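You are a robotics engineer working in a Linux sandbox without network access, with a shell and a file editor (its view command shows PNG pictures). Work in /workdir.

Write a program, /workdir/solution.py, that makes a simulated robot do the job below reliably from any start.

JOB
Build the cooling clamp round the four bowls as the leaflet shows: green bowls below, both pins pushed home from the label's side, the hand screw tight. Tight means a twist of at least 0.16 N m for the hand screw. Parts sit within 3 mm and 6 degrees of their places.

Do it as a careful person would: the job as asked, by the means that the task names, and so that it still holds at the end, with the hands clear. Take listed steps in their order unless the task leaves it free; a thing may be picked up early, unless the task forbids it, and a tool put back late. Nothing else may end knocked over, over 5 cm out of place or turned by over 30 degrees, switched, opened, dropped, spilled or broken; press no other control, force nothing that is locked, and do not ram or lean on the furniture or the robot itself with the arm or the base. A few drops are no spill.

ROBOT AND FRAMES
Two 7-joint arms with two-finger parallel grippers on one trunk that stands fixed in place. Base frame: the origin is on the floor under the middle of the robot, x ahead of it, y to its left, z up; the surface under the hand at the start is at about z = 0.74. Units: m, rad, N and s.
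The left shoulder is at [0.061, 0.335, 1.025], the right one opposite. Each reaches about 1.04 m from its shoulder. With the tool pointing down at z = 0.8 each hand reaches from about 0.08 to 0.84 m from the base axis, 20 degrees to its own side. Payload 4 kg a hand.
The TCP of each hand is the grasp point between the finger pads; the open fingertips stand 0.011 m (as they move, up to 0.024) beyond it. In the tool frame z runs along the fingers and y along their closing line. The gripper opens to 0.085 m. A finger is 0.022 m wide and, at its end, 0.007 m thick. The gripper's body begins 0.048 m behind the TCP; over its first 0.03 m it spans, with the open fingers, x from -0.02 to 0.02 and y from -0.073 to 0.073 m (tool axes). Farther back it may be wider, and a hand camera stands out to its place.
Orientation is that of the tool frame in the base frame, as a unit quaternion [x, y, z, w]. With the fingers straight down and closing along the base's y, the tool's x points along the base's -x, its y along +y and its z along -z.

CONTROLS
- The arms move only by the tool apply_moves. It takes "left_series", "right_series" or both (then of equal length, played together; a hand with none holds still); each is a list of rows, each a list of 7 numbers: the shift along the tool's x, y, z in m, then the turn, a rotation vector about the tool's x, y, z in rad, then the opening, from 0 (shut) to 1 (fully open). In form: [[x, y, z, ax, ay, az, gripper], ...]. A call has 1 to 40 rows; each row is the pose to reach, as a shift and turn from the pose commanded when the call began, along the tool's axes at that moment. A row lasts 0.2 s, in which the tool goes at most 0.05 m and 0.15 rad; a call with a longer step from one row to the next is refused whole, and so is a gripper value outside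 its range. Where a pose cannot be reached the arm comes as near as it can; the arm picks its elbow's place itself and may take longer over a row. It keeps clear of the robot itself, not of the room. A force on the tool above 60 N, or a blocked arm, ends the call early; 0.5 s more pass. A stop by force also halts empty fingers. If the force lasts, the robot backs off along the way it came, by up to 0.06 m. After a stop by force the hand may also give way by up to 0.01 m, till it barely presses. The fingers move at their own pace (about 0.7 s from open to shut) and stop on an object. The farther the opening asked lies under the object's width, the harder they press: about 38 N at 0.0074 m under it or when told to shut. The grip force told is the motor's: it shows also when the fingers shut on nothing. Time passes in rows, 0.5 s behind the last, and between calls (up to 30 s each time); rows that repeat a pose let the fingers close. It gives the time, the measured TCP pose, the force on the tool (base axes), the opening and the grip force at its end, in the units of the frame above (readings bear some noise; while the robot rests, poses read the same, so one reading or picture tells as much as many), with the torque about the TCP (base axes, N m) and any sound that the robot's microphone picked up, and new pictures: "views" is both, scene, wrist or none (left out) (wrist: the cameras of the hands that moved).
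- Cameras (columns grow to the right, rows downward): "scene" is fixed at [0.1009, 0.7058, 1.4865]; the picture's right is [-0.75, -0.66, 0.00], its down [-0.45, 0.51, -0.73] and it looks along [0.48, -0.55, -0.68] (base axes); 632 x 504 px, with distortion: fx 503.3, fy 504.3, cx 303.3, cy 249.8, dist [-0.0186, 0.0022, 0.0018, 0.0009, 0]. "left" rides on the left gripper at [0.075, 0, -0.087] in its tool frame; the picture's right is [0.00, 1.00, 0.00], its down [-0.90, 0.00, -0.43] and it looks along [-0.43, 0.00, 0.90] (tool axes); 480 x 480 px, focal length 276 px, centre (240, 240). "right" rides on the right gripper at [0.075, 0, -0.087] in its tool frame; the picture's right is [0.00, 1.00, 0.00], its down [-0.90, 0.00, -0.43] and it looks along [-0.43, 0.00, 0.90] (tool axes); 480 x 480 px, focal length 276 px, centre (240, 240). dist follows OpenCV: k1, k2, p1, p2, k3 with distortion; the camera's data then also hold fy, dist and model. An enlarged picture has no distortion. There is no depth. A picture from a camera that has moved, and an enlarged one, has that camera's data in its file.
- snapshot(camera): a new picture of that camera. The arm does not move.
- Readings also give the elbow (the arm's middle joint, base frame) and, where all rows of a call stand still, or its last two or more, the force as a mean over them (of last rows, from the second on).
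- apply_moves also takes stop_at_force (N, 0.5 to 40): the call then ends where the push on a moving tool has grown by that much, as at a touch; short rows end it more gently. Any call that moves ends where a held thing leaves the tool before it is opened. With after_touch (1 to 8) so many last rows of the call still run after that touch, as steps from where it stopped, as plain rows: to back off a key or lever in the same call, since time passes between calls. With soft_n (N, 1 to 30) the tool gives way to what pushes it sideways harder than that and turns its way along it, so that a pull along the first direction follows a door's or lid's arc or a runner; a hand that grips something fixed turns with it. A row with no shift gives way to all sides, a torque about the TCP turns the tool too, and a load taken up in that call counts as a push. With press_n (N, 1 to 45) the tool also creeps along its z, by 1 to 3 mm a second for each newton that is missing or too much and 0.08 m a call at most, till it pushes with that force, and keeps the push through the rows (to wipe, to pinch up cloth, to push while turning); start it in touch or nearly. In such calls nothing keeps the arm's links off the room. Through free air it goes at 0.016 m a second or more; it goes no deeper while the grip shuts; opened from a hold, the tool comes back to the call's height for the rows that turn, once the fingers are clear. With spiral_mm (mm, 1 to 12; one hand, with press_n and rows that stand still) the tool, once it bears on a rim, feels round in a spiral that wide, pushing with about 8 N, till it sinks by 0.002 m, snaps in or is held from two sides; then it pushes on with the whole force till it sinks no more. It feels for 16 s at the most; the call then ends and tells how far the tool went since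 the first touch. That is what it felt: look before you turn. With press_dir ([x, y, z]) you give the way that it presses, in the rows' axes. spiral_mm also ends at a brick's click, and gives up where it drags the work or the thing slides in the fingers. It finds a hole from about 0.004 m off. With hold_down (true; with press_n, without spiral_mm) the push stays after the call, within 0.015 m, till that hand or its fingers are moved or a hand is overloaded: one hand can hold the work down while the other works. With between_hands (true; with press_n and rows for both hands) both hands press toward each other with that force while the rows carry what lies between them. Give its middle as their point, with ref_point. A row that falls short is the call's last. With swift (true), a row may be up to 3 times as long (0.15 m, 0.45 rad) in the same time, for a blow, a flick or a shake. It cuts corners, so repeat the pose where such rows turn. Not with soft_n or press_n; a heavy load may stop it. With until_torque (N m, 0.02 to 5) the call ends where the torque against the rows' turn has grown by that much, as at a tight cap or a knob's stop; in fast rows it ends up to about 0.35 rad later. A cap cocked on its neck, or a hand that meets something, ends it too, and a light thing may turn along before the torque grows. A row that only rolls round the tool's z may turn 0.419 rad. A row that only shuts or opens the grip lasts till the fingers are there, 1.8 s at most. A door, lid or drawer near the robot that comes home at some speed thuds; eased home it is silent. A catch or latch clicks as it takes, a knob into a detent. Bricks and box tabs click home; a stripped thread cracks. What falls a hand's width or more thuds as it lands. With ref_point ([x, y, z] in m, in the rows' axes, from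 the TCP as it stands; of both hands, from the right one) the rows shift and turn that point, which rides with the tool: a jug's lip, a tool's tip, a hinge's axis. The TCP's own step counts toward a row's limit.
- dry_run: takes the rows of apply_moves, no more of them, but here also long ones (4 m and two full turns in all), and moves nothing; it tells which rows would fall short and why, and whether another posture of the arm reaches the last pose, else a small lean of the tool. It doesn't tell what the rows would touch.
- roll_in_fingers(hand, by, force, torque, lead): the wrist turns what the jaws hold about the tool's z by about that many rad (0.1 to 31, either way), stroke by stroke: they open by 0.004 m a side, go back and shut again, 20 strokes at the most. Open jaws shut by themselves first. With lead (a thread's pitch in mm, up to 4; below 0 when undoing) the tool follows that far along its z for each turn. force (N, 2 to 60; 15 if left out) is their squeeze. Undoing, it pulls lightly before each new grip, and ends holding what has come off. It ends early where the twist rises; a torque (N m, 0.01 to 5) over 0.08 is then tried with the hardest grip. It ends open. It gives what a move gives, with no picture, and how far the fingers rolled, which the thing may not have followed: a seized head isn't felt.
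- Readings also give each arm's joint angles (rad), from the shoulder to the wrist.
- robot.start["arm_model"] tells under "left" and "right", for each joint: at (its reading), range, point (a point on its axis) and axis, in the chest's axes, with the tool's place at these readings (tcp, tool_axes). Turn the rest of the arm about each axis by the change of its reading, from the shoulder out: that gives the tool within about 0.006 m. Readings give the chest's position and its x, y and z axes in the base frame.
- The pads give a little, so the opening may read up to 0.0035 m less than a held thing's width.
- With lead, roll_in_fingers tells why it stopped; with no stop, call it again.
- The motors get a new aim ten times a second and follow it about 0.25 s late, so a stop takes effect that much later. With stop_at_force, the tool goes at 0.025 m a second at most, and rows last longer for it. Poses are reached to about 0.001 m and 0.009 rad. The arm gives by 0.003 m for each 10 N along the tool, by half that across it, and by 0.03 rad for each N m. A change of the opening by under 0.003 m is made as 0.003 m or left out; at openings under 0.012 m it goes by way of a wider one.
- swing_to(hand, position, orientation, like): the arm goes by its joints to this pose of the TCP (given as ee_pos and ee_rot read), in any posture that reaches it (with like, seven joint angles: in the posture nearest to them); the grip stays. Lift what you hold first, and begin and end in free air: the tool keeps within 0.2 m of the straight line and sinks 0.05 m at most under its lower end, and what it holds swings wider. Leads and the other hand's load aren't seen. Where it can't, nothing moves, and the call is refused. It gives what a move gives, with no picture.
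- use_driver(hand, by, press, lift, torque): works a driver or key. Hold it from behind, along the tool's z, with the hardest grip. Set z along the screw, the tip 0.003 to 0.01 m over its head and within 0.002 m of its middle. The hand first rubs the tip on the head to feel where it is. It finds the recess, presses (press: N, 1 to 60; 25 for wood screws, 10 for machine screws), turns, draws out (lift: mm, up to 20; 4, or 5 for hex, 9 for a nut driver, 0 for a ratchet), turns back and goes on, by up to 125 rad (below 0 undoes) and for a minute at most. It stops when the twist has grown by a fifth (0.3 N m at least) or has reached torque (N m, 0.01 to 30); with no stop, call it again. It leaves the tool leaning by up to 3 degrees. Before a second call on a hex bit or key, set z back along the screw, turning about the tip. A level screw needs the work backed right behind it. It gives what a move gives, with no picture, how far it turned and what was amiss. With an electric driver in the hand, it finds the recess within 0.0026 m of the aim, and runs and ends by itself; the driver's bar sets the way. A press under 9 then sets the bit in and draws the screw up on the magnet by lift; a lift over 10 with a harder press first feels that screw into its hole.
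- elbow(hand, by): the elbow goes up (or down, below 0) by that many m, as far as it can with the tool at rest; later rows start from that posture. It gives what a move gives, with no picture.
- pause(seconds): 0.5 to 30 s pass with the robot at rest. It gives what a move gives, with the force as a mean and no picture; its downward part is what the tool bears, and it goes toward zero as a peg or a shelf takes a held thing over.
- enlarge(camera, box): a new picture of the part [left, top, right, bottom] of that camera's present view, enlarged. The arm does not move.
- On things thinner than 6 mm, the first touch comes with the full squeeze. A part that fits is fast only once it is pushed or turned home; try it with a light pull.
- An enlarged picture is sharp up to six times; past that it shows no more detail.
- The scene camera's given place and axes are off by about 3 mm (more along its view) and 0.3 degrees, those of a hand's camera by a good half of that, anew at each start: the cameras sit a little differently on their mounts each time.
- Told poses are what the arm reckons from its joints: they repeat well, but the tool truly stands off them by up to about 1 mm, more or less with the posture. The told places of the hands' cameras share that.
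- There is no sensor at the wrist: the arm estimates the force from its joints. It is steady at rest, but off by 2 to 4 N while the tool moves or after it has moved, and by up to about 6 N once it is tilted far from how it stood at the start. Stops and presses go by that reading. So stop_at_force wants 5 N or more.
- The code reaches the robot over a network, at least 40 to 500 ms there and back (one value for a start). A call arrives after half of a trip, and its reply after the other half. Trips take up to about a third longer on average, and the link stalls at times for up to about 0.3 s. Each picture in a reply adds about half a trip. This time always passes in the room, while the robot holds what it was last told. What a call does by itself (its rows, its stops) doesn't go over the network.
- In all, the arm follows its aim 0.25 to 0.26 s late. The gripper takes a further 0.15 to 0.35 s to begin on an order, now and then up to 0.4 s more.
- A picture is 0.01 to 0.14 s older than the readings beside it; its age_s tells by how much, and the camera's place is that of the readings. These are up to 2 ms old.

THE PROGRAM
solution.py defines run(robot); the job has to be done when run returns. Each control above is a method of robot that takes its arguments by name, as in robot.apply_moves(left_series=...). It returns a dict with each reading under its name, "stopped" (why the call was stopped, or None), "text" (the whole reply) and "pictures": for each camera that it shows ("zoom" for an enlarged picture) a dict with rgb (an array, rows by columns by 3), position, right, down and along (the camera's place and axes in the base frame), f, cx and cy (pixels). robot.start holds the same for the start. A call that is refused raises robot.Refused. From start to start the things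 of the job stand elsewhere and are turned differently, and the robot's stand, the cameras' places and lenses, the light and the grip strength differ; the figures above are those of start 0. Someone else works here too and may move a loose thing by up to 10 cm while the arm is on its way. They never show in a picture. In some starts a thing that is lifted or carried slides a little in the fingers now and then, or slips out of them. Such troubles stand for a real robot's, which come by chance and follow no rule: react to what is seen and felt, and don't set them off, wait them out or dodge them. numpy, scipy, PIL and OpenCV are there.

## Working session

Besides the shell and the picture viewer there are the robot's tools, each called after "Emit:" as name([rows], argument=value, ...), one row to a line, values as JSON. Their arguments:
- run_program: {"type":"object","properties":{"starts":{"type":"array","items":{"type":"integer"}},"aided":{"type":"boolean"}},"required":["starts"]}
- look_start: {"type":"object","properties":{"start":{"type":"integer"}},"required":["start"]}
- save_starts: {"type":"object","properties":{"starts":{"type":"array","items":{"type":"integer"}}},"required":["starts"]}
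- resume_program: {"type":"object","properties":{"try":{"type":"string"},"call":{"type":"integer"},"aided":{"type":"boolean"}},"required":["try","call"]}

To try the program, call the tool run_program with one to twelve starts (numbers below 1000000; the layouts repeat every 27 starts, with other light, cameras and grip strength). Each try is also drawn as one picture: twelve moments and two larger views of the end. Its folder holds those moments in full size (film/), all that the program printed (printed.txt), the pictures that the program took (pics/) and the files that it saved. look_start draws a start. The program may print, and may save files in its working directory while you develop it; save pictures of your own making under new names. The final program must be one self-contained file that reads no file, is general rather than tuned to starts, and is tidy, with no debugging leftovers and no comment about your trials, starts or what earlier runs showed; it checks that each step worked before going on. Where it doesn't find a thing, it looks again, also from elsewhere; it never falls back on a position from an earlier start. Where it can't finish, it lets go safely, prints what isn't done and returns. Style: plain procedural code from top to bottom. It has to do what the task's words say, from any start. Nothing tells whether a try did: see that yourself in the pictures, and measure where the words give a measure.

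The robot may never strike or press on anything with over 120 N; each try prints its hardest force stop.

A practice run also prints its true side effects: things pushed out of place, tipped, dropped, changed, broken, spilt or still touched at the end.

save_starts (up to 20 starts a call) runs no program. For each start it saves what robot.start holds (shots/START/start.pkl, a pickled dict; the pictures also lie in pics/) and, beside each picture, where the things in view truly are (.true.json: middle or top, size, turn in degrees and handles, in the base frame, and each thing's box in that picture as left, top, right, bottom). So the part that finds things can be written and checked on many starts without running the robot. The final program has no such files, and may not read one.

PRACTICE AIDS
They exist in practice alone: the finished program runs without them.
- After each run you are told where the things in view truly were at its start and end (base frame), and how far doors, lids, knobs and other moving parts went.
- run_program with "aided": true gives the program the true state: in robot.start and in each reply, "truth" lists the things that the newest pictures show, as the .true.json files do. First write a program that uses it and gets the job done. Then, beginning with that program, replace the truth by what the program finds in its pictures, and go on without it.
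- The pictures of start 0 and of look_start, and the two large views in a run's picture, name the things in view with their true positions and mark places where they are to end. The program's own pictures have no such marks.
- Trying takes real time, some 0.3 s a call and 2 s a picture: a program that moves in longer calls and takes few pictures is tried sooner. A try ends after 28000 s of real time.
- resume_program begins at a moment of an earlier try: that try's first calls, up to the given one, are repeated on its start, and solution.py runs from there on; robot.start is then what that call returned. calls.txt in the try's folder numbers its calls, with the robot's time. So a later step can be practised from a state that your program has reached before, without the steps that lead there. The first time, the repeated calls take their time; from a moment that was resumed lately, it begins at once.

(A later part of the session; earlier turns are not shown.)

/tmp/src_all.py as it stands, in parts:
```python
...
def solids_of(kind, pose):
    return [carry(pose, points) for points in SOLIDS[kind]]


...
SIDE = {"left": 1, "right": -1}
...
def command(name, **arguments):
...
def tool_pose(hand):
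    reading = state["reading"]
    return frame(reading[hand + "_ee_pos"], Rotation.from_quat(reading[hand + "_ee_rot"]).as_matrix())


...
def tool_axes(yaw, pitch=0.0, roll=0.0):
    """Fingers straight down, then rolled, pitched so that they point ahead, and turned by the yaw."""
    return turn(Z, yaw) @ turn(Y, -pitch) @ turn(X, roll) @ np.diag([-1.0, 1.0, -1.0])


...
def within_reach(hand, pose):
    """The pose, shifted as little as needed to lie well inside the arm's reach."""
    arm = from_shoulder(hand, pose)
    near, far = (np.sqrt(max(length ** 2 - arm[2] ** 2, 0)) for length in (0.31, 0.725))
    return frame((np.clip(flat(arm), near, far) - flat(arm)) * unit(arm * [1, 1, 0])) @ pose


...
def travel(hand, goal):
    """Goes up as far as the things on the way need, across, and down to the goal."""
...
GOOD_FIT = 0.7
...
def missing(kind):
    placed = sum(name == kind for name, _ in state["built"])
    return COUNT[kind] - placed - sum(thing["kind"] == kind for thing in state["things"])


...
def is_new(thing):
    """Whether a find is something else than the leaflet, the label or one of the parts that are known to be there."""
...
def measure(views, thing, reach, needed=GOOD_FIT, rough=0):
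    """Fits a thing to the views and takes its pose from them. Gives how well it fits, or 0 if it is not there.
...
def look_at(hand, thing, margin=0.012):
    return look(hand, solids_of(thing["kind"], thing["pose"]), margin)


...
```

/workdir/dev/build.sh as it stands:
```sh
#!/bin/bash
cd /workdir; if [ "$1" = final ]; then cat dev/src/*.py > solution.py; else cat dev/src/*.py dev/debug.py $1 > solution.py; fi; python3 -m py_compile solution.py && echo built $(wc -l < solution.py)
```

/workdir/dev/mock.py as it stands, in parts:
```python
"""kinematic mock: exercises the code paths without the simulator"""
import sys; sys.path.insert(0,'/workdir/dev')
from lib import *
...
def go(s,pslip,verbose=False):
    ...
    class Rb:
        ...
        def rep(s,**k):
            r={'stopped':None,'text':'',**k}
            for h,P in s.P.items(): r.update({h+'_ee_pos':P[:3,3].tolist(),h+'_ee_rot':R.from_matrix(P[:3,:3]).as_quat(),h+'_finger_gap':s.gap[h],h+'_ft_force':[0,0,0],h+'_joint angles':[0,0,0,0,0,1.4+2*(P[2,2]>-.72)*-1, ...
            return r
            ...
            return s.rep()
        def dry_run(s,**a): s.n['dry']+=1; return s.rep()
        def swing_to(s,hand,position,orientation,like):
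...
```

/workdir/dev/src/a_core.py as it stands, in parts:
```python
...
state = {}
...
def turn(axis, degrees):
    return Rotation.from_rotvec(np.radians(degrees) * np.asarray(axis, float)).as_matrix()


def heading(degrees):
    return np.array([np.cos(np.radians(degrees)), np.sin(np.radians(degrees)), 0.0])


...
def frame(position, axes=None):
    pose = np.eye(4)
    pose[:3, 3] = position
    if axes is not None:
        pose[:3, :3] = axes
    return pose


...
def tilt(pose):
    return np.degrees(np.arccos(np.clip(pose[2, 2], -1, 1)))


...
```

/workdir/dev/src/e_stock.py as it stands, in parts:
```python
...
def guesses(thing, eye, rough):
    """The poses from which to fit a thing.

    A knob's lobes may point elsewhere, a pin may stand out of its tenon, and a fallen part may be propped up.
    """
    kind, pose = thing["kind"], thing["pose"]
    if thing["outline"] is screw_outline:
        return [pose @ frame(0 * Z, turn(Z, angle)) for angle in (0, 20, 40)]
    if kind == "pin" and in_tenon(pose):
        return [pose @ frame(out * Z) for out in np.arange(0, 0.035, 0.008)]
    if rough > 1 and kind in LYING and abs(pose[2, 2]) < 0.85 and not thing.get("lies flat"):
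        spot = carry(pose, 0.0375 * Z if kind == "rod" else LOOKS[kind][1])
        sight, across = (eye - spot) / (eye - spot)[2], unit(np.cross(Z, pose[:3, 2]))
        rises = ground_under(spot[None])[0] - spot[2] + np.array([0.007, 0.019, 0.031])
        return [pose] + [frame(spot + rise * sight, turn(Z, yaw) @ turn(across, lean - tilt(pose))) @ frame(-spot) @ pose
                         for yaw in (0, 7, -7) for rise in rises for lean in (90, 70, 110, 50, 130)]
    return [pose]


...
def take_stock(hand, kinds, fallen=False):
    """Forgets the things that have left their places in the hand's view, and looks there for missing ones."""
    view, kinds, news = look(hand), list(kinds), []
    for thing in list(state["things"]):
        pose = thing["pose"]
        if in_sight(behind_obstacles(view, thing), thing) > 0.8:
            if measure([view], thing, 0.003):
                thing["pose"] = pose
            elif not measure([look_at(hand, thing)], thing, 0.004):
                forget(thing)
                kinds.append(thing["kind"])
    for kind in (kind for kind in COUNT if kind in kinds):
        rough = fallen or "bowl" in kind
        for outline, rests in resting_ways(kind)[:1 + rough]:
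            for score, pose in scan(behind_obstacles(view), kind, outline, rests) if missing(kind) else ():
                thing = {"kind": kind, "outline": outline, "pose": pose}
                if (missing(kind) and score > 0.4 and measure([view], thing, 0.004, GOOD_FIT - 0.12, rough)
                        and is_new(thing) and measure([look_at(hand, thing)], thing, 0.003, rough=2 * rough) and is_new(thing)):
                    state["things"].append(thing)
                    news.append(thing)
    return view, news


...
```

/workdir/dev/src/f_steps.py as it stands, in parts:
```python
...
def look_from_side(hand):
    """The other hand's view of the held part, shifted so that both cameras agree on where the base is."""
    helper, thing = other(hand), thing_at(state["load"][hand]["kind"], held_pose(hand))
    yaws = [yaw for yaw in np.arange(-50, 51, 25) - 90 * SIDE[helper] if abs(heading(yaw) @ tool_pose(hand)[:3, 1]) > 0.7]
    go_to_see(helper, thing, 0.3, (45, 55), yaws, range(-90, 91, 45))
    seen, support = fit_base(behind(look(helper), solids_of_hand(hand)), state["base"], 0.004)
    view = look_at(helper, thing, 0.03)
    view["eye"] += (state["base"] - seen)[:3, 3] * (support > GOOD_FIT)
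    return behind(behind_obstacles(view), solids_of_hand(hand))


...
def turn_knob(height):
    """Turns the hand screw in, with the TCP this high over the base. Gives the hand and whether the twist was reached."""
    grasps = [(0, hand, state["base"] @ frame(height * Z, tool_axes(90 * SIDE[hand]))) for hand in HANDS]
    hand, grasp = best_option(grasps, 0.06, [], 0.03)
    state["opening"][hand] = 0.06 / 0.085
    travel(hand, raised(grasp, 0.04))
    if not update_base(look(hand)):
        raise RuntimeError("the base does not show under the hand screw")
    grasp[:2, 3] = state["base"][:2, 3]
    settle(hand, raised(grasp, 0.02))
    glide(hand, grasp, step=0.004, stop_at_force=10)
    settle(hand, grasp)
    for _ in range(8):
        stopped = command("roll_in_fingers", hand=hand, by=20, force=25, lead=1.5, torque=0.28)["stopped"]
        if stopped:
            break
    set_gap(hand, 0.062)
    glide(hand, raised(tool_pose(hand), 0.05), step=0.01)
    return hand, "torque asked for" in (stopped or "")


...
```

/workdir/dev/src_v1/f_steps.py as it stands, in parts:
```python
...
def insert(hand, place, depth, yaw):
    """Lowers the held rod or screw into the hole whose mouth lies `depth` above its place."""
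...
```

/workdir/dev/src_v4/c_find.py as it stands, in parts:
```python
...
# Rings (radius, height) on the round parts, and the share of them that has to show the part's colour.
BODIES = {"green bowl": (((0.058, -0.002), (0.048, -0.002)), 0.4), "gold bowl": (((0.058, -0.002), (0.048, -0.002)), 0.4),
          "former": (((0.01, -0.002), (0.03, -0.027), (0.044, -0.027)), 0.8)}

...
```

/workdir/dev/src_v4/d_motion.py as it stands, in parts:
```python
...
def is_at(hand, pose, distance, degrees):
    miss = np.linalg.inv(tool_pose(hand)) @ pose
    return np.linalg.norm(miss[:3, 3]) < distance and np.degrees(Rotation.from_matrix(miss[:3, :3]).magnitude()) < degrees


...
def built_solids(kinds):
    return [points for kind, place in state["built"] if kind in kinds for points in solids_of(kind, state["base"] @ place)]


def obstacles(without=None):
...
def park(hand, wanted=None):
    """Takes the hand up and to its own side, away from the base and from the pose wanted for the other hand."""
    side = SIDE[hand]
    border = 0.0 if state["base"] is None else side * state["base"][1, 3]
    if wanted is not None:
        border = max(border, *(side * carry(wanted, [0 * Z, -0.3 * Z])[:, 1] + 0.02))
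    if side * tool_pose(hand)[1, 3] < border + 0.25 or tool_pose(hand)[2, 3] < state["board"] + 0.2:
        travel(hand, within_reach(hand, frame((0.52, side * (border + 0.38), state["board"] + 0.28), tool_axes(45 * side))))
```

```bash
cd /workdir; cat dev/ed.py; cat > /tmp/e1.py <<'EOF'
import sys; sys.path.insert(0,'/workdir/dev')
from ed import *
rep('''        if stopped:
            return stopped
    return None
''','''        if stopped and "left the tool" in stopped:
            command("pause", seconds=1)
        if stopped:
            return stopped
    return None
''')
rep('''BODIES = {"green bowl": (((0.058, -0.002), (0.048, -0.002)), 0.4), "gold bowl": (((0.058, -0.002), (0.048, -0.002)), 0.4),
''','''BOWL_BODY = (((0.058, -0.002), (0.048, -0.002)), 0.4)
BODIES = {"green bowl": BOWL_BODY, "gold bowl": BOWL_BODY,
''')
rep('''    return np.linalg.norm(miss[:3, 3]) < distance and np.degrees(Rotation.from_matrix(miss[:3, :3]).magnitude()) < degrees
''','''    angle = np.degrees(Rotation.from_matrix(miss[:3, :3]).magnitude())
    return np.linalg.norm(miss[:3, 3]) < distance and angle < degrees
''')
rep('''    return [points for kind, place in state["built"] if kind in kinds for points in solids_of(kind, state["base"] @ place)]
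''','''    return [points for kind, place in state["built"] if kind in kinds
            for points in solids_of(kind, state["base"] @ place)]
''')
rep('''        travel(hand, within_reach(hand, frame((0.52, side * (border + 0.38), state["board"] + 0.28), tool_axes(45 * side))))
''','''        spot = (0.52, side * (border + 0.38), state["board"] + 0.28)
        travel(hand, within_reach(hand, frame(spot, tool_axes(45 * side))))
''')
rep('''        return [pose] + [frame(spot + rise * sight, turn(Z, yaw) @ turn(across, lean - tilt(pose))) @ frame(-spot) @ pose
                         for yaw in (0, 7, -7) for rise in rises for lean in (90, 70, 110, 50, 130)]
''','''        centred = frame(-spot) @ pose
        return [pose] + [frame(spot + rise * sight, turn(Z, yaw) @ turn(across, lean - tilt(pose))) @ centred
                         for yaw in (0, 7, -7) for rise in rises for lean in (90, 70, 110, 50, 130)]
''')
rep('''                if (missing(kind) and score > 0.4 and measure([view], thing, 0.004, GOOD_FIT - 0.12, rough)
                        and is_new(thing) and measure([look_at(hand, thing)], thing, 0.003, rough=2 * rough) and is_new(thing)):
''','''                if (missing(kind) and score > 0.4
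                        and measure([view], thing, 0.004, GOOD_FIT - 0.12, rough) and is_new(thing)
                        and measure([look_at(hand, thing)], thing, 0.003, rough=2 * rough) and is_new(thing)):
''')
rep('''    yaws = [yaw for yaw in np.arange(-50, 51, 25) - 90 * SIDE[helper] if abs(heading(yaw) @ tool_pose(hand)[:3, 1]) > 0.7]
''','''    across_pads = tool_pose(hand)[:3, 1]
    yaws = [yaw for yaw in np.arange(-50, 51, 25) - 90 * SIDE[helper] if abs(heading(yaw) @ across_pads) > 0.7]
''')
rep('''    """Turns the hand screw in, with the TCP this high over the base. Gives the hand and whether the twist was reached."""
''','''    """Turns the hand screw in, with the TCP this high over the base. Gives the hand and whether it is tight."""
''')
EOF
python3 /tmp/e1.py; sed -i 's/        def dry_run(s,\*\*a)/        def pause(s,**a): return s.rep()\n&/' dev/mock.py; awk 'length>120{print FILENAME": "FNR": "length}' dev/src/*.py; dev/build.sh final; time python3 dev/mock.py 0.02 3 7
```

```text
import glob
def rep(old,new,count=1):
    hits=[f for f in sorted(glob.glob('/workdir/dev/src/*.py')) if old in open(f).read()]
    assert len(hits)==1,(len(hits),old[:80])
    s=open(hits[0]).read(); assert count==0 or s.count(old)==count,(s.count(old),old[:80])
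    open(hits[0],'w').write(s.replace(old,new))
def fn(name,new):
    """replace a whole top-level function"""
    import re
    hits=[f for f in sorted(glob.glob('/workdir/dev/src/*.py')) if re.search(r'^def '+name+r'\(',open(f).read(),re.M)]
    assert len(hits)==1,(name,hits)
    s=open(hits[0]).read(); a=re.search(r'^def '+name+r'\(',s,re.M).start()
    m=re.search(r'\n\n\n(?=\S)',s[a:]); b=a+m.start() if m else len(s.rstrip('\n'))
    new=new.strip('\n')
    open(hits[0],'w').write(s[:a]+new+s[b:] if new else (s[:a]+s[b+3:] if m else s[:a].rstrip('\n')+'\n'))
built 1801
3 {'move': 268, 'pic': 151, 'dry': 43, 'swing': 4} t678 ['The clamp is built and the hand screw is tight.'] slips 0
7 {'move': 282, 'pic': 157, 'dry': 47, 'swing': 6} t716 ['The clamp is built and the hand screw is tight.'] slips 1
real	0m55.483s
user	0m56.412s
sys	0m0.468s
```

Emit:
run_program(starts=[108,109,110,111,112,113,114,115,116,117,118,119], aided=false)

```text
start 108: the program ran to its end; ended at 1135 s after 492 calls; force stops 0; side effects: none; picture: runs/025_start108/film.png
truly, at the start (base frame, m): guide rod middle [0.735, -0.145, 0.789], turned -90.0 degrees; guide rod middle [0.735, -0.2, 0.789], turned -90.0 degrees; guide rod middle [0.735, -0.255, 0.789], turned -90.0 degrees; guide rod middle [0.735, -0.31, 0.789], turned -90.0 degrees; green foil bowl middle [0.733, 0.433, 0.769], turned -118.0 degrees; green foil bowl middle [0.486, 0.25, 0.769], turned 102.0 degrees; gold foil bowl middle [0.702, 0.247, 0.769], turned -90.0 degrees; gold foil bowl middle [0.504, 0.447, 0.769], turned 123.0 degrees; wooden former middle [0.625, -0.22, 0.78], turned -90.0 degrees; yoke bar middle [0.71, 0.03, 0.759], turned -90.0 degrees; locking pin middle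 [0.519, -0.155, 0.767], turned -90.0 degrees; locking pin middle [0.519, -0.22, 0.767], turned -90.0 degrees; hand screw middle [0.505, -0.3, 0.777], turned 90.0 degrees; clamp base middle [0.545, 0.03, 0.815], turned -90.0 degrees; clamp parts board middle [0.62, 0.03, 0.759], turned -90.0 degrees
truly, at the end (base frame, m): guide rod middle [0.599, -0.017, 0.799], turned -78.0 degrees; guide rod middle [0.597, 0.085, 0.799], turned -97.0 degrees; guide rod middle [0.494, 0.084, 0.799], turned -89.0 degrees; guide rod middle [0.496, -0.019, 0.799], turned -89.0 degrees; green foil bowl middle [0.548, 0.033, 0.783], turned -86.0 degrees; green foil bowl middle [0.547, 0.033, 0.779], turned 64.0 degrees; gold foil bowl middle [0.548, 0.034, 0.787], turned -52.0 degrees; gold foil bowl middle [0.548, 0.034, 0.792], turned 168.0 degrees; wooden former middle [0.547, 0.033, 0.807], turned -91.0 degrees; yoke bar middle [0.547, 0.033, 0.851], turned -89.0 degrees; locking pin middle [0.548, -0.069, 0.862], turned -89.0 degrees; locking pin middle [0.544, 0.135, 0.862], turned -89.0 degrees; hand screw middle [0.547, 0.033, 0.857], turned 122.0 degrees
The clamp is built and the hand screw is tight.

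start 109: the program ran to its end; ended at 1009 s after 505 calls; force stops 0; side effects: none; picture: runs/025_start109/film.png
truly, at the start (base frame, m): guide rod middle [0.735, -0.095, 0.789], turned -90.0 degrees; guide rod middle [0.735, -0.15, 0.789], turned -90.0 degrees; guide rod middle [0.735, -0.205, 0.789], turned -90.0 degrees; guide rod middle [0.735, -0.26, 0.789], turned -90.0 degrees; green foil bowl middle [0.751, 0.526, 0.769], turned -129.0 degrees; green foil bowl middle [0.538, 0.297, 0.769], turned -90.0 degrees; gold foil bowl middle [0.702, 0.297, 0.769], turned -90.0 degrees; gold foil bowl middle [0.447, 0.507, 0.767], turned 31.0 degrees; wooden former middle [0.625, -0.17, 0.78], turned -90.0 degrees; yoke bar middle [0.71, 0.08, 0.759], turned -90.0 degrees; locking pin middle [0.519, -0.105, 0.767], turned -90.0 degrees; locking pin middle [0.519, -0.17, 0.767], turned -90.0 degrees; hand screw middle [0.505, -0.25, 0.777], turned 90.0 degrees; clamp base middle [0.545, 0.08, 0.815], turned -90.0 degrees; clamp parts board middle [0.62, 0.08, 0.759], turned -90.0 degrees
truly, at the end (base frame, m): guide rod middle [0.598, 0.033, 0.799], turned -80.0 degrees; guide rod middle [0.598, 0.136, 0.799], turned -100.0 degrees; guide rod middle [0.496, 0.136, 0.799], turned -90.0 degrees; guide rod middle [0.495, 0.034, 0.799], turned -89.0 degrees; green foil bowl middle [0.546, 0.085, 0.783], turned -124.0 degrees; green foil bowl middle [0.546, 0.085, 0.779], turned -33.0 degrees; gold foil bowl middle [0.546, 0.085, 0.787], turned -58.0 degrees; gold foil bowl middle [0.546, 0.085, 0.791], turned -61.0 degrees; wooden former middle [0.548, 0.085, 0.807], turned -92.0 degrees; yoke bar middle [0.547, 0.085, 0.851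], turned -90.0 degrees; locking pin middle [0.546, -0.017, 0.862], turned -90.0 degrees; locking pin middle [0.546, 0.187, 0.862], turned -90.0 degrees; hand screw middle [0.547, 0.085, 0.857], turned 121.0 degrees
The clamp is built and the hand screw is tight.

start 110: the program ran to its end; ended at 1025 s after 526 calls; force stops 0; side effects: none; picture: runs/025_start110/film.png
truly, at the start (base frame, m): guide rod middle [0.735, -0.095, 0.789], turned -90.0 degrees; guide rod middle [0.735, -0.15, 0.789], turned -90.0 degrees; guide rod middle [0.735, -0.205, 0.789], turned -90.0 degrees; guide rod middle [0.735, -0.26, 0.789], turned -90.0 degrees; green foil bowl middle [0.779, 0.5, 0.769], turned -121.0 degrees; green foil bowl middle [0.538, 0.297, 0.769], turned -90.0 degrees; gold foil bowl middle [0.702, 0.297, 0.769], turned -90.0 degrees; gold foil bowl middle [0.513, 0.48, 0.769], turned 173.0 degrees; wooden former middle [0.625, -0.17, 0.78], turned -90.0 degrees; yoke bar middle [0.71, 0.08, 0.759], turned -90.0 degrees; locking pin middle [0.519, -0.105, 0.767], turned -90.0 degrees; locking pin middle [0.519, -0.17, 0.767], turned -90.0 degrees; hand screw middle [0.505, -0.25, 0.777], turned 90.0 degrees; clamp base middle [0.545, 0.08, 0.815], turned -90.0 degrees; clamp parts board middle [0.62, 0.08, 0.759], turned -90.0 degrees
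truly, at the end (base frame, m): guide rod middle [0.597, 0.031, 0.799], turned -80.0 degrees; guide rod middle [0.597, 0.134, 0.799], turned -100.0 degrees; guide rod middle [0.494, 0.133, 0.799], turned -90.0 degrees; guide rod middle [0.494, 0.031, 0.799], turned -90.0 degrees; green foil bowl middle [0.546, 0.083, 0.783], turned -116.0 degrees; green foil bowl middle [0.546, 0.083, 0.779], turned -30.0 degrees; gold foil bowl middle [0.547, 0.083, 0.787], turned -53.0 degrees; gold foil bowl middle [0.546, 0.083, 0.791], turned -143.0 degrees; wooden former middle [0.546, 0.082, 0.806], turned -91.0 degrees; yoke bar middle [0.546, 0.083, 0.851], turned -90.0 degrees; locking pin middle [0.545, -0.02, 0.862], turned -90.0 degrees; locking pin middle [0.544, 0.184, 0.862], turned -91.0 degrees; hand screw middle [0.546, 0.083, 0.857], turned 121.0 degrees
The clamp is built and the hand screw is tight.

start 111: the program ran to its end; ended at 950 s after 586 calls; force stops 0; side effects: clamp screw is still touched; picture: runs/025_start111/film.png
truly, at the start (base frame, m): guide rod middle [0.735, 0.005, 0.789], turned -90.0 degrees; guide rod middle [0.735, -0.05, 0.789], turned -90.0 degrees; guide rod middle [0.735, -0.105, 0.789], turned -90.0 degrees; guide rod middle [0.735, -0.16, 0.789], turned -90.0 degrees; green foil bowl middle [0.783, 0.595, 0.769], turned -38.0 degrees; green foil bowl middle [0.538, 0.397, 0.769], turned -90.0 degrees; gold foil bowl middle [0.702, 0.397, 0.769], turned -90.0 degrees; gold foil bowl middle [0.538, 0.559, 0.769], turned -90.0 degrees; wooden former middle [0.625, -0.07, 0.78], turned -90.0 degrees; yoke bar middle [0.71, 0.18, 0.759], turned -90.0 degrees; locking pin middle [0.519, -0.005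, 0.767], turned -90.0 degrees; locking pin middle [0.519, -0.07, 0.767], turned -90.0 degrees; hand screw middle [0.505, -0.15, 0.777], turned 90.0 degrees; clamp base middle [0.545, 0.18, 0.815], turned -90.0 degrees; clamp parts board middle [0.62, 0.18, 0.759], turned -90.0 degrees
truly, at the end (base frame, m): guide rod middle [0.596, 0.13, 0.799], turned -80.0 degrees; guide rod middle [0.596, 0.233, 0.799], turned -30.0 degrees; guide rod middle [0.493, 0.232, 0.799], turned -91.0 degrees; guide rod middle [0.493, 0.13, 0.799], turned -90.0 degrees; green foil bowl middle [0.544, 0.182, 0.783], turned -33.0 degrees; green foil bowl middle [0.544, 0.182, 0.779], turned -34.0 degrees; gold foil bowl middle [0.545, 0.182, 0.787], turned -63.0 degrees; gold foil bowl middle [0.545, 0.182, 0.791], turned -64.0 degrees; wooden former middle [0.544, 0.182, 0.806], turned -92.0 degrees; yoke bar middle [0.544, 0.181, 0.851], turned -90.0 degrees; locking pin middle [0.544, 0.079, 0.862], turned -90.0 degrees; locking pin middle [0.543, 0.283, 0.862], turned -90.0 degrees; hand screw middle [0.513, -0.191, 1.006], turned -43.0 degrees
Trying again: the former is no longer where it was.
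Trying again: no hand gets there.
Trying again: no hand gets there.
Trying again: no hand gets there.
Trying again: no hand gets there.
Trying again: no hand gets there.
Trying again: no hand gets there.
Trying again: no hand gets there.
Trying again: no hand gets there.
Trying again: no hand gets there.
Trying again: no hand gets there.
Trying again: no hand gets there.
Trying again: no hand gets there.
Not done: hand screw, tightening the hand screw.

start 112: the program ran to its end; ended at 1044 s after 497 calls; force stops 0; side effects: none; picture: runs/025_start112/film.png
truly, at the start (base frame, m): guide rod middle [0.735, -0.045, 0.789], turned -90.0 degrees; guide rod middle [0.735, -0.1, 0.789], turned -90.0 degrees; guide rod middle [0.735, -0.155, 0.789], turned -90.0 degrees; guide rod middle [0.735, -0.21, 0.789], turned -90.0 degrees; green foil bowl middle [0.777, 0.557, 0.769], turned 39.0 degrees; green foil bowl middle [0.538, 0.347, 0.769], turned -90.0 degrees; gold foil bowl middle [0.702, 0.347, 0.769], turned -90.0 degrees; gold foil bowl middle [0.559, 0.598, 0.765], turned 73.0 degrees; wooden former middle [0.625, -0.12, 0.78], turned -90.0 degrees; yoke bar middle [0.71, 0.13, 0.759], turned -90.0 degrees; locking pin middle [0.519, -0.055, 0.767], turned -90.0 degrees; locking pin middle [0.519, -0.12, 0.767], turned -90.0 degrees; hand screw middle [0.505, -0.2, 0.777], turned 90.0 degrees; clamp base middle [0.545, 0.13, 0.815], turned -90.0 degrees; clamp parts board middle [0.62, 0.13, 0.759], turned -90.0 degrees
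truly, at the end (base frame, m): guide rod middle [0.596, 0.082, 0.799], turned -82.0 degrees; guide rod middle [0.595, 0.185, 0.799], turned -99.0 degrees; guide rod middle [0.493, 0.185, 0.799], turned -90.0 degrees; guide rod middle [0.493, 0.082, 0.799], turned -90.0 degrees; green foil bowl middle [0.546, 0.135, 0.783], turned 28.0 degrees; green foil bowl middle [0.546, 0.135, 0.779], turned -32.0 degrees; gold foil bowl middle [0.546, 0.135, 0.787], turned -63.0 degrees; gold foil bowl middle [0.546, 0.134, 0.791], turned 86.0 degrees; wooden former middle [0.545, 0.133, 0.806], turned -90.0 degrees; yoke bar middle [0.544, 0.134, 0.851], turned -89.0 degrees; locking pin middle [0.544, 0.031, 0.862], turned -90.0 degrees; locking pin middle [0.543, 0.235, 0.862], turned -90.0 degrees; hand screw middle [0.544, 0.134, 0.857], turned 121.0 degrees
The clamp is built and the hand screw is tight.

start 113: the program ran to its end; ended at 1112 s after 495 calls; force stops 0; side effects: none; picture: runs/025_start113/film.png
truly, at the start (base frame, m): guide rod middle [0.735, -0.095, 0.789], turned -90.0 degrees; guide rod middle [0.735, -0.15, 0.789], turned -90.0 degrees; guide rod middle [0.735, -0.205, 0.789], turned -90.0 degrees; guide rod middle [0.735, -0.26, 0.789], turned -90.0 degrees; green foil bowl middle [0.735, 0.455, 0.769], turned 4.0 degrees; green foil bowl middle [0.493, 0.313, 0.769], turned 0.0 degrees; gold foil bowl middle [0.702, 0.297, 0.769], turned -90.0 degrees; gold foil bowl middle [0.541, 0.498, 0.769], turned -50.0 degrees; wooden former middle [0.625, -0.17, 0.78], turned -90.0 degrees; yoke bar middle [0.71, 0.08, 0.759], turned -90.0 degrees; locking pin middle [0.519, -0.105, 0.767], turned -90.0 degrees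; locking pin middle [0.519, -0.17, 0.767], turned -90.0 degrees; hand screw middle [0.505, -0.25, 0.777], turned 90.0 degrees; clamp base middle [0.545, 0.08, 0.815], turned -90.0 degrees; clamp parts board middle [0.62, 0.08, 0.759], turned -90.0 degrees
truly, at the end (base frame, m): guide rod middle [0.597, 0.029, 0.799], turned -80.0 degrees; guide rod middle [0.597, 0.132, 0.799], turned -100.0 degrees; guide rod middle [0.494, 0.132, 0.799], turned -89.0 degrees; guide rod middle [0.494, 0.028, 0.8], turned -89.0 degrees; green foil bowl middle [0.544, 0.078, 0.784], turned -5.0 degrees; green foil bowl middle [0.544, 0.078, 0.779], turned 71.0 degrees; gold foil bowl middle [0.544, 0.078, 0.794], turned -6.0 degrees; wooden former middle [0.543, 0.079, 0.809], turned -92.0 degrees; yoke bar middle [0.545, 0.081, 0.852], turned -90.0 degrees; locking pin middle [0.545, -0.021, 0.862], turned -90.0 degrees; locking pin middle [0.545, 0.183, 0.862], turned -90.0 degrees; hand screw middle [0.545, 0.081, 0.859], turned 121.0 degrees
The clamp is built and the hand screw is tight.

start 114: the program ran to its end; ended at 979 s after 509 calls; force stops 0; side effects: none; picture: runs/025_start114/film.png
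truly, at the start (base frame, m): guide rod middle [0.735, -0.095, 0.789], turned -90.0 degrees; guide rod middle [0.735, -0.15, 0.789], turned -90.0 degrees; guide rod middle [0.735, -0.205, 0.789], turned -90.0 degrees; guide rod middle [0.735, -0.26, 0.789], turned -90.0 degrees; green foil bowl middle [0.748, 0.467, 0.769], turned 151.0 degrees; green foil bowl middle [0.538, 0.297, 0.769], turned -90.0 degrees; gold foil bowl middle [0.702, 0.297, 0.769], turned -90.0 degrees; gold foil bowl middle [0.456, 0.462, 0.769], turned 76.0 degrees; wooden former middle [0.625, -0.17, 0.78], turned -90.0 degrees; yoke bar middle [0.71, 0.08, 0.759], turned -90.0 degrees; locking pin middle [0.519, -0.105, 0.767], turned -90.0 degrees; locking pin middle [0.519, -0.17, 0.767], turned -90.0 degrees; hand screw middle [0.505, -0.25, 0.777], turned 90.0 degrees; clamp base middle [0.545, 0.08, 0.815], turned -90.0 degrees; clamp parts board middle [0.62, 0.08, 0.759], turned -90.0 degrees
truly, at the end (base frame, m): guide rod middle [0.597, 0.03, 0.799], turned -70.0 degrees; guide rod middle [0.596, 0.133, 0.799], turned -99.0 degrees; guide rod middle [0.493, 0.132, 0.799], turned -90.0 degrees; guide rod middle [0.494, 0.029, 0.799], turned -90.0 degrees; green foil bowl middle [0.545, 0.081, 0.783], turned 160.0 degrees; green foil bowl middle [0.545, 0.081, 0.779], turned -110.0 degrees; gold foil bowl middle [0.545, 0.081, 0.787], turned -51.0 degrees; gold foil bowl middle [0.545, 0.081, 0.791], turned 128.0 degrees; wooden former middle [0.545, 0.08, 0.806], turned -90.0 degrees; yoke bar middle [0.545, 0.082, 0.851], turned -90.0 degrees; locking pin middle [0.544, -0.021, 0.862], turned -89.0 degrees; locking pin middle [0.544, 0.183, 0.862], turned -90.0 degrees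; hand screw middle [0.545, 0.082, 0.857], turned 122.0 degrees
The clamp is built and the hand screw is tight.

start 115: the program ran to its end; ended at 1251 s after 521 calls; force stops 0; side effects: none; picture: runs/025_start115/film.png
truly, at the start (base frame, m): guide rod middle [0.735, -0.095, 0.789], turned -90.0 degrees; guide rod middle [0.735, -0.15, 0.789], turned -90.0 degrees; guide rod middle [0.735, -0.205, 0.789], turned -90.0 degrees; guide rod middle [0.735, -0.26, 0.789], turned -90.0 degrees; green foil bowl middle [0.748, 0.527, 0.769], turned -12.0 degrees; green foil bowl middle [0.538, 0.297, 0.769], turned -90.0 degrees; gold foil bowl middle [0.702, 0.297, 0.769], turned -90.0 degrees; gold foil bowl middle [0.509, 0.497, 0.769], turned -127.0 degrees; wooden former middle [0.625, -0.17, 0.78], turned -90.0 degrees; yoke bar middle [0.71, 0.08, 0.759], turned -90.0 degrees; locking pin middle [0.519, -0.105, 0.767], turned -90.0 degrees; locking pin middle [0.519, -0.17, 0.767], turned -90.0 degrees; hand screw middle [0.505, -0.25, 0.777], turned 90.0 degrees; clamp base middle [0.545, 0.08, 0.815], turned -90.0 degrees; clamp parts board middle [0.62, 0.08, 0.759], turned -90.0 degrees
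truly, at the end (base frame, m): guide rod middle [0.597, 0.032, 0.799], turned -80.0 degrees; guide rod middle [0.596, 0.135, 0.799], turned -100.0 degrees; guide rod middle [0.494, 0.134, 0.799], turned -90.0 degrees; guide rod middle [0.494, 0.031, 0.799], turned -90.0 degrees; green foil bowl middle [0.546, 0.083, 0.783], turned -2.0 degrees; green foil bowl middle [0.545, 0.084, 0.779], turned -32.0 degrees; gold foil bowl middle [0.546, 0.083, 0.787], turned -57.0 degrees; gold foil bowl middle [0.546, 0.083, 0.791], turned -91.0 degrees; wooden former middle [0.546, 0.083, 0.806], turned -91.0 degrees; yoke bar middle [0.545, 0.083, 0.851], turned -89.0 degrees; locking pin middle [0.546, -0.019, 0.862], turned -90.0 degrees; locking pin middle [0.544, 0.185, 0.862], turned -90.0 degrees; hand screw middle [0.545, 0.083, 0.857], turned 121.0 degrees
The clamp is built and the hand screw is tight.

start 116: the program ran to its end; ended at 1020 s after 509 calls; force stops 0; side effects: none; picture: runs/025_start116/film.png
truly, at the start (base frame, m): guide rod middle [0.735, 0.005, 0.789], turned -90.0 degrees; guide rod middle [0.735, -0.05, 0.789], turned -90.0 degrees; guide rod middle [0.735, -0.105, 0.789], turned -90.0 degrees; guide rod middle [0.735, -0.16, 0.789], turned -90.0 degrees; green foil bowl middle [0.748, 0.569, 0.769], turned -25.0 degrees; green foil bowl middle [0.446, 0.404, 0.767], turned -92.0 degrees; gold foil bowl middle [0.702, 0.397, 0.769], turned -90.0 degrees; gold foil bowl middle [0.522, 0.586, 0.769], turned -58.0 degrees; wooden former middle [0.625, -0.07, 0.78], turned -90.0 degrees; yoke bar middle [0.716, 0.146, 0.759], turned -78.0 degrees; locking pin middle [0.519, -0.005, 0.767], turned -90.0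 degrees; locking pin middle [0.519, -0.07, 0.767], turned -90.0 degrees; hand screw middle [0.505, -0.15, 0.777], turned 90.0 degrees; clamp base middle [0.545, 0.18, 0.815], turned -90.0 degrees; clamp parts board middle [0.62, 0.18, 0.759], turned -90.0 degrees; cooling clamp leaflet middle [0.89, 0.18, 0.873], turned -90.0 degrees
truly, at the end (base frame, m): guide rod middle [0.597, 0.134, 0.799], turned -80.0 degrees; guide rod middle [0.597, 0.237, 0.799], turned -41.0 degrees; guide rod middle [0.495, 0.238, 0.799], turned -91.0 degrees; guide rod middle [0.494, 0.135, 0.799], turned -91.0 degrees; green foil bowl middle [0.543, 0.187, 0.783], turned -33.0 degrees; gold foil bowl middle [0.544, 0.186, 0.787], turned -62.0 degrees; gold foil bowl middle [0.544, 0.186, 0.791], turned -31.0 degrees; wooden former middle [0.546, 0.186, 0.806], turned -89.0 degrees; yoke bar middle [0.546, 0.187, 0.851], turned -90.0 degrees; locking pin middle [0.544, 0.084, 0.862], turned -90.0 degrees; locking pin middle [0.545, 0.288, 0.862], turned -89.0 degrees; hand screw middle [0.546, 0.187, 0.857], turned 121.0 degrees; relay middle [0.555, 0.925, 0.762], turned -90.0 degrees
The clamp is built and the hand screw is tight.

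start 117: the program ran to its end; ended at 972 s after 506 calls; force stops 0; side effects: none; picture: runs/025_start117/film.png
truly, at the start (base frame, m): guide rod middle [0.735, -0.095, 0.789], turned -90.0 degrees; guide rod middle [0.735, -0.15, 0.789], turned -90.0 degrees; guide rod middle [0.735, -0.205, 0.789], turned -90.0 degrees; guide rod middle [0.735, -0.26, 0.789], turned -90.0 degrees; green foil bowl middle [0.731, 0.506, 0.769], turned 168.0 degrees; green foil bowl middle [0.538, 0.297, 0.769], turned -90.0 degrees; gold foil bowl middle [0.702, 0.297, 0.769], turned -90.0 degrees; gold foil bowl middle [0.46, 0.484, 0.769], turned 17.0 degrees; wooden former middle [0.625, -0.17, 0.78], turned -90.0 degrees; yoke bar middle [0.71, 0.08, 0.759], turned -90.0 degrees; locking pin middle [0.519, -0.105, 0.767], turned -90.0 degrees; locking pin middle [0.519, -0.17, 0.767], turned -90.0 degrees; hand screw middle [0.505, -0.25, 0.777], turned 90.0 degrees; clamp base middle [0.545, 0.08, 0.815], turned -90.0 degrees; clamp parts board middle [0.62, 0.08, 0.759], turned -90.0 degrees
truly, at the end (base frame, m): guide rod middle [0.597, 0.033, 0.799], turned -79.0 degrees; guide rod middle [0.596, 0.135, 0.799], turned -99.0 degrees; guide rod middle [0.493, 0.135, 0.799], turned -91.0 degrees; guide rod middle [0.494, 0.032, 0.799], turned -87.0 degrees; green foil bowl middle [0.544, 0.082, 0.783], turned 178.0 degrees; green foil bowl middle [0.544, 0.082, 0.779], turned 177.0 degrees; gold foil bowl middle [0.544, 0.082, 0.787], turned -57.0 degrees; gold foil bowl middle [0.545, 0.082, 0.791], turned 64.0 degrees; wooden former middle [0.545, 0.083, 0.806], turned -91.0 degrees; yoke bar middle [0.545, 0.084, 0.851], turned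 -89.0 degrees; locking pin middle [0.546, -0.018, 0.862], turned -89.0 degrees; locking pin middle [0.543, 0.186, 0.862], turned -90.0 degrees; hand screw middle [0.545, 0.084, 0.857], turned 121.0 degrees
Trying again: the green bowl is no longer where it was.
The clamp is built and the hand screw is tight.

start 118: the program ran to its end; ended at 1855 s after 920 calls; force stops 0; side effects: none; picture: runs/025_start118/film.png
truly, at the start (base frame, m): guide rod middle [0.735, -0.095, 0.789], turned -90.0 degrees; guide rod middle [0.735, -0.15, 0.789], turned -90.0 degrees; guide rod middle [0.735, -0.205, 0.789], turned -90.0 degrees; guide rod middle [0.735, -0.26, 0.789], turned -90.0 degrees; green foil bowl middle [0.703, 0.507, 0.769], turned 91.0 degrees; green foil bowl middle [0.538, 0.297, 0.769], turned -90.0 degrees; gold foil bowl middle [0.702, 0.297, 0.769], turned -90.0 degrees; gold foil bowl middle [0.49, 0.537, 0.768], turned -157.0 degrees; wooden former middle [0.625, -0.17, 0.78], turned -90.0 degrees; yoke bar middle [0.71, 0.08, 0.759], turned -90.0 degrees; locking pin middle [0.519, -0.105, 0.767], turned -90.0 degrees; locking pin middle [0.519, -0.17, 0.767], turned -90.0 degrees; hand screw middle [0.505, -0.25, 0.777], turned 90.0 degrees; clamp base middle [0.545, 0.08, 0.815], turned -90.0 degrees; clamp parts board middle [0.62, 0.08, 0.759], turned -90.0 degrees
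truly, at the end (base frame, m): guide rod middle [0.595, 0.028, 0.799], turned -79.0 degrees; guide rod middle [0.592, 0.131, 0.799], turned -97.0 degrees; guide rod middle [0.489, 0.128, 0.799], turned -86.0 degrees; guide rod middle [0.492, 0.025, 0.799], turned -89.0 degrees; green foil bowl middle [0.543, 0.078, 0.783], turned 70.0 degrees; green foil bowl middle [0.542, 0.078, 0.779], turned -19.0 degrees; gold foil bowl middle [0.543, 0.077, 0.787], turned -52.0 degrees; gold foil bowl middle [0.543, 0.078, 0.792], turned -124.0 degrees; wooden former middle [0.543, 0.077, 0.807], turned -83.0 degrees; yoke bar middle [0.542, 0.078, 0.851], turned -88.0 degrees; locking pin middle [0.544, -0.024, 0.862], turned -88.0 degrees; locking pin middle [0.538, 0.18, 0.862], turned -87.0 degrees; hand screw middle [0.542, 0.078, 0.857], turned 123.0 degrees
The former is not quite in its place.
The former is not quite in its place.
Trying again: the fingers did not get hold of the yoke.
Trying again: the yoke has slipped out of the fingers.
Trying again: the pin does not go into the tenon.
Trying again: the pin does not show at its place.
Trying again: the fingers did not get hold of the pin.
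Trying again: the fingers did not get hold of the pin.
Trying again: the fingers did not get hold of the pin.
Trying again: the fingers did not get hold of the pin.
The clamp is built and the hand screw is tight.

start 119: the program ran to its end; ended at 1235 s after 537 calls; force stops 0; side effects: none; picture: runs/025_start119/film.png
truly, at the start (base frame, m): guide rod middle [0.735, -0.095, 0.789], turned -90.0 degrees; guide rod middle [0.735, -0.15, 0.789], turned -90.0 degrees; guide rod middle [0.735, -0.205, 0.789], turned -90.0 degrees; guide rod middle [0.735, -0.26, 0.789], turned -90.0 degrees; green foil bowl middle [0.759, 0.473, 0.769], turned -134.0 degrees; green foil bowl middle [0.538, 0.297, 0.769], turned -90.0 degrees; gold foil bowl middle [0.702, 0.297, 0.769], turned -90.0 degrees; gold foil bowl middle [0.538, 0.514, 0.769], turned 127.0 degrees; wooden former middle [0.625, -0.17, 0.78], turned -90.0 degrees; yoke bar middle [0.71, 0.08, 0.759], turned -90.0 degrees; locking pin middle [0.519, -0.105, 0.767], turned -90.0 degrees; locking pin middle [0.519, -0.17, 0.767], turned -90.0 degrees; hand screw middle [0.505, -0.25, 0.777], turned 90.0 degrees; clamp base middle [0.545, 0.08, 0.815], turned -90.0 degrees; clamp parts board middle [0.62, 0.08, 0.759], turned -90.0 degrees
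truly, at the end (base frame, m): guide rod middle [0.598, 0.031, 0.799], turned -79.0 degrees; guide rod middle [0.597, 0.134, 0.799], turned -99.0 degrees; guide rod middle [0.494, 0.133, 0.799], turned -91.0 degrees; guide rod middle [0.495, 0.031, 0.799], turned -88.0 degrees; green foil bowl middle [0.545, 0.083, 0.783], turned -124.0 degrees; green foil bowl middle [0.545, 0.083, 0.779], turned -31.0 degrees; gold foil bowl middle [0.545, 0.083, 0.788], turned -53.0 degrees; gold foil bowl middle [0.545, 0.083, 0.793], turned 168.0 degrees; wooden former middle [0.546, 0.082, 0.808], turned -91.0 degrees; yoke bar middle [0.546, 0.082, 0.851], turned -89.0 degrees; locking pin middle [0.546, -0.02, 0.862], turned -89.0 degrees; locking pin middle [0.544, 0.184, 0.862], turned -89.0 degrees; hand screw middle [0.546, 0.082, 0.857], turned 121.0 degrees
Trying again: the fingers did not get hold of the green bowl.
The clamp is built and the hand screw is tight.
```

```bash
cd /workdir; ls runs/025_start111 runs/025_start111/film; ls runs/025_start111/pics | wc -l; tail -110 runs/025_start111/calls.txt | cut -c1-170; cp solution.py dev/final_v5.py; cp -r dev/src dev/src_v5
```

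```text
runs/025_start111:
calls.txt
film
film.png
pics
printed.txt
solution.py

runs/025_start111/film:
00_0s.png
01_41s.png
02_78s.png
03_106s.png
04_153s.png
05_220s.png
06_314s.png
07_440s.png
08_608s.png
09_714s.png
10_837s.png
11_950s.png
300
477 897.1 s apply_moves
478 900.0 s apply_moves
479 902.0 s apply_moves
480 904.3 s apply_moves
481 904.6 s dry_run
482 905.0 s dry_run
483 905.3 s dry_run
484 905.7 s dry_run
485 906.0 s dry_run
486 906.2 s dry_run
487 906.6 s dry_run
488 906.9 s dry_run
489 907.2 s dry_run
490 907.6 s dry_run
491 908.0 s dry_run
492 908.3 s dry_run
493 908.7 s dry_run
494 909.0 s dry_run
495 909.4 s dry_run
496 909.7 s dry_run
497 910.0 s dry_run
498 910.3 s dry_run
499 910.7 s dry_run
500 911.0 s dry_run
501 911.3 s dry_run
502 911.6 s dry_run
503 912.0 s dry_run
504 912.2 s dry_run
505 912.8 s dry_run
506 913.1 s dry_run
507 913.4 s dry_run
508 913.7 s dry_run
509 914.0 s dry_run
510 914.3 s dry_run
511 914.7 s dry_run
512 915.0 s dry_run
513 915.5 s dry_run
514 915.8 s dry_run
515 916.1 s dry_run
516 916.5 s dry_run
517 916.7 s dry_run
518 917.1 s dry_run
519 917.4 s dry_run
520 917.8 s dry_run
521 918.3 s dry_run
522 918.6 s dry_run
523 919.0 s dry_run
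524 919.3 s dry_run
525 919.6 s dry_run
526 920.0 s dry_run
527 920.3 s dry_run
528 920.5 s dry_run
529 921.0 s dry_run
530 921.3 s dry_run
531 921.6 s dry_run
532 922.0 s dry_run
533 922.2 s dry_run
534 922.5 s dry_run
535 922.8 s dry_run
536 923.1 s dry_run
537 923.6 s dry_run
538 923.9 s dry_run
539 924.2 s dry_run
540 924.5 s dry_run
541 924.9 s dry_run
542 925.2 s dry_run
543 925.5 s dry_run
544 925.8 s dry_run
545 926.2 s dry_run
546 926.6 s dry_run
547 926.9 s dry_run
548 927.2 s dry_run
549 927.5 s dry_run
550 927.8 s dry_run
551 928.1 s dry_run
552 928.5 s dry_run
553 928.9 s dry_run
554 929.3 s dry_run
555 929.6 s dry_run
556 930.0 s dry_run
557 930.2 s dry_run
558 930.5 s dry_run
559 930.9 s dry_run
560 931.1 s dry_run
561 931.6 s dry_run
562 931.9 s dry_run
563 932.2 s dry_run
564 932.6 s dry_run
565 932.9 s dry_run
566 933.3 s dry_run
567 933.6 s dry_run
568 934.1 s dry_run
569 934.5 s dry_run
570 934.8 s dry_run
571 935.1 s dry_run
572 935.5 s dry_run
573 935.8 s dry_run
574 936.1 s dry_run
575 936.5 s dry_run
576 936.8 s dry_run
577 937.2 s dry_run
578 937.5 s dry_run
579 937.8 s dry_run
580 938.2 s dry_run
581 938.5 s dry_run
582 938.9 s dry_run
583 939.2 s dry_run
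584 939.5 s dry_run
585 945.4 s apply_moves
586 950.2 s apply_moves
```

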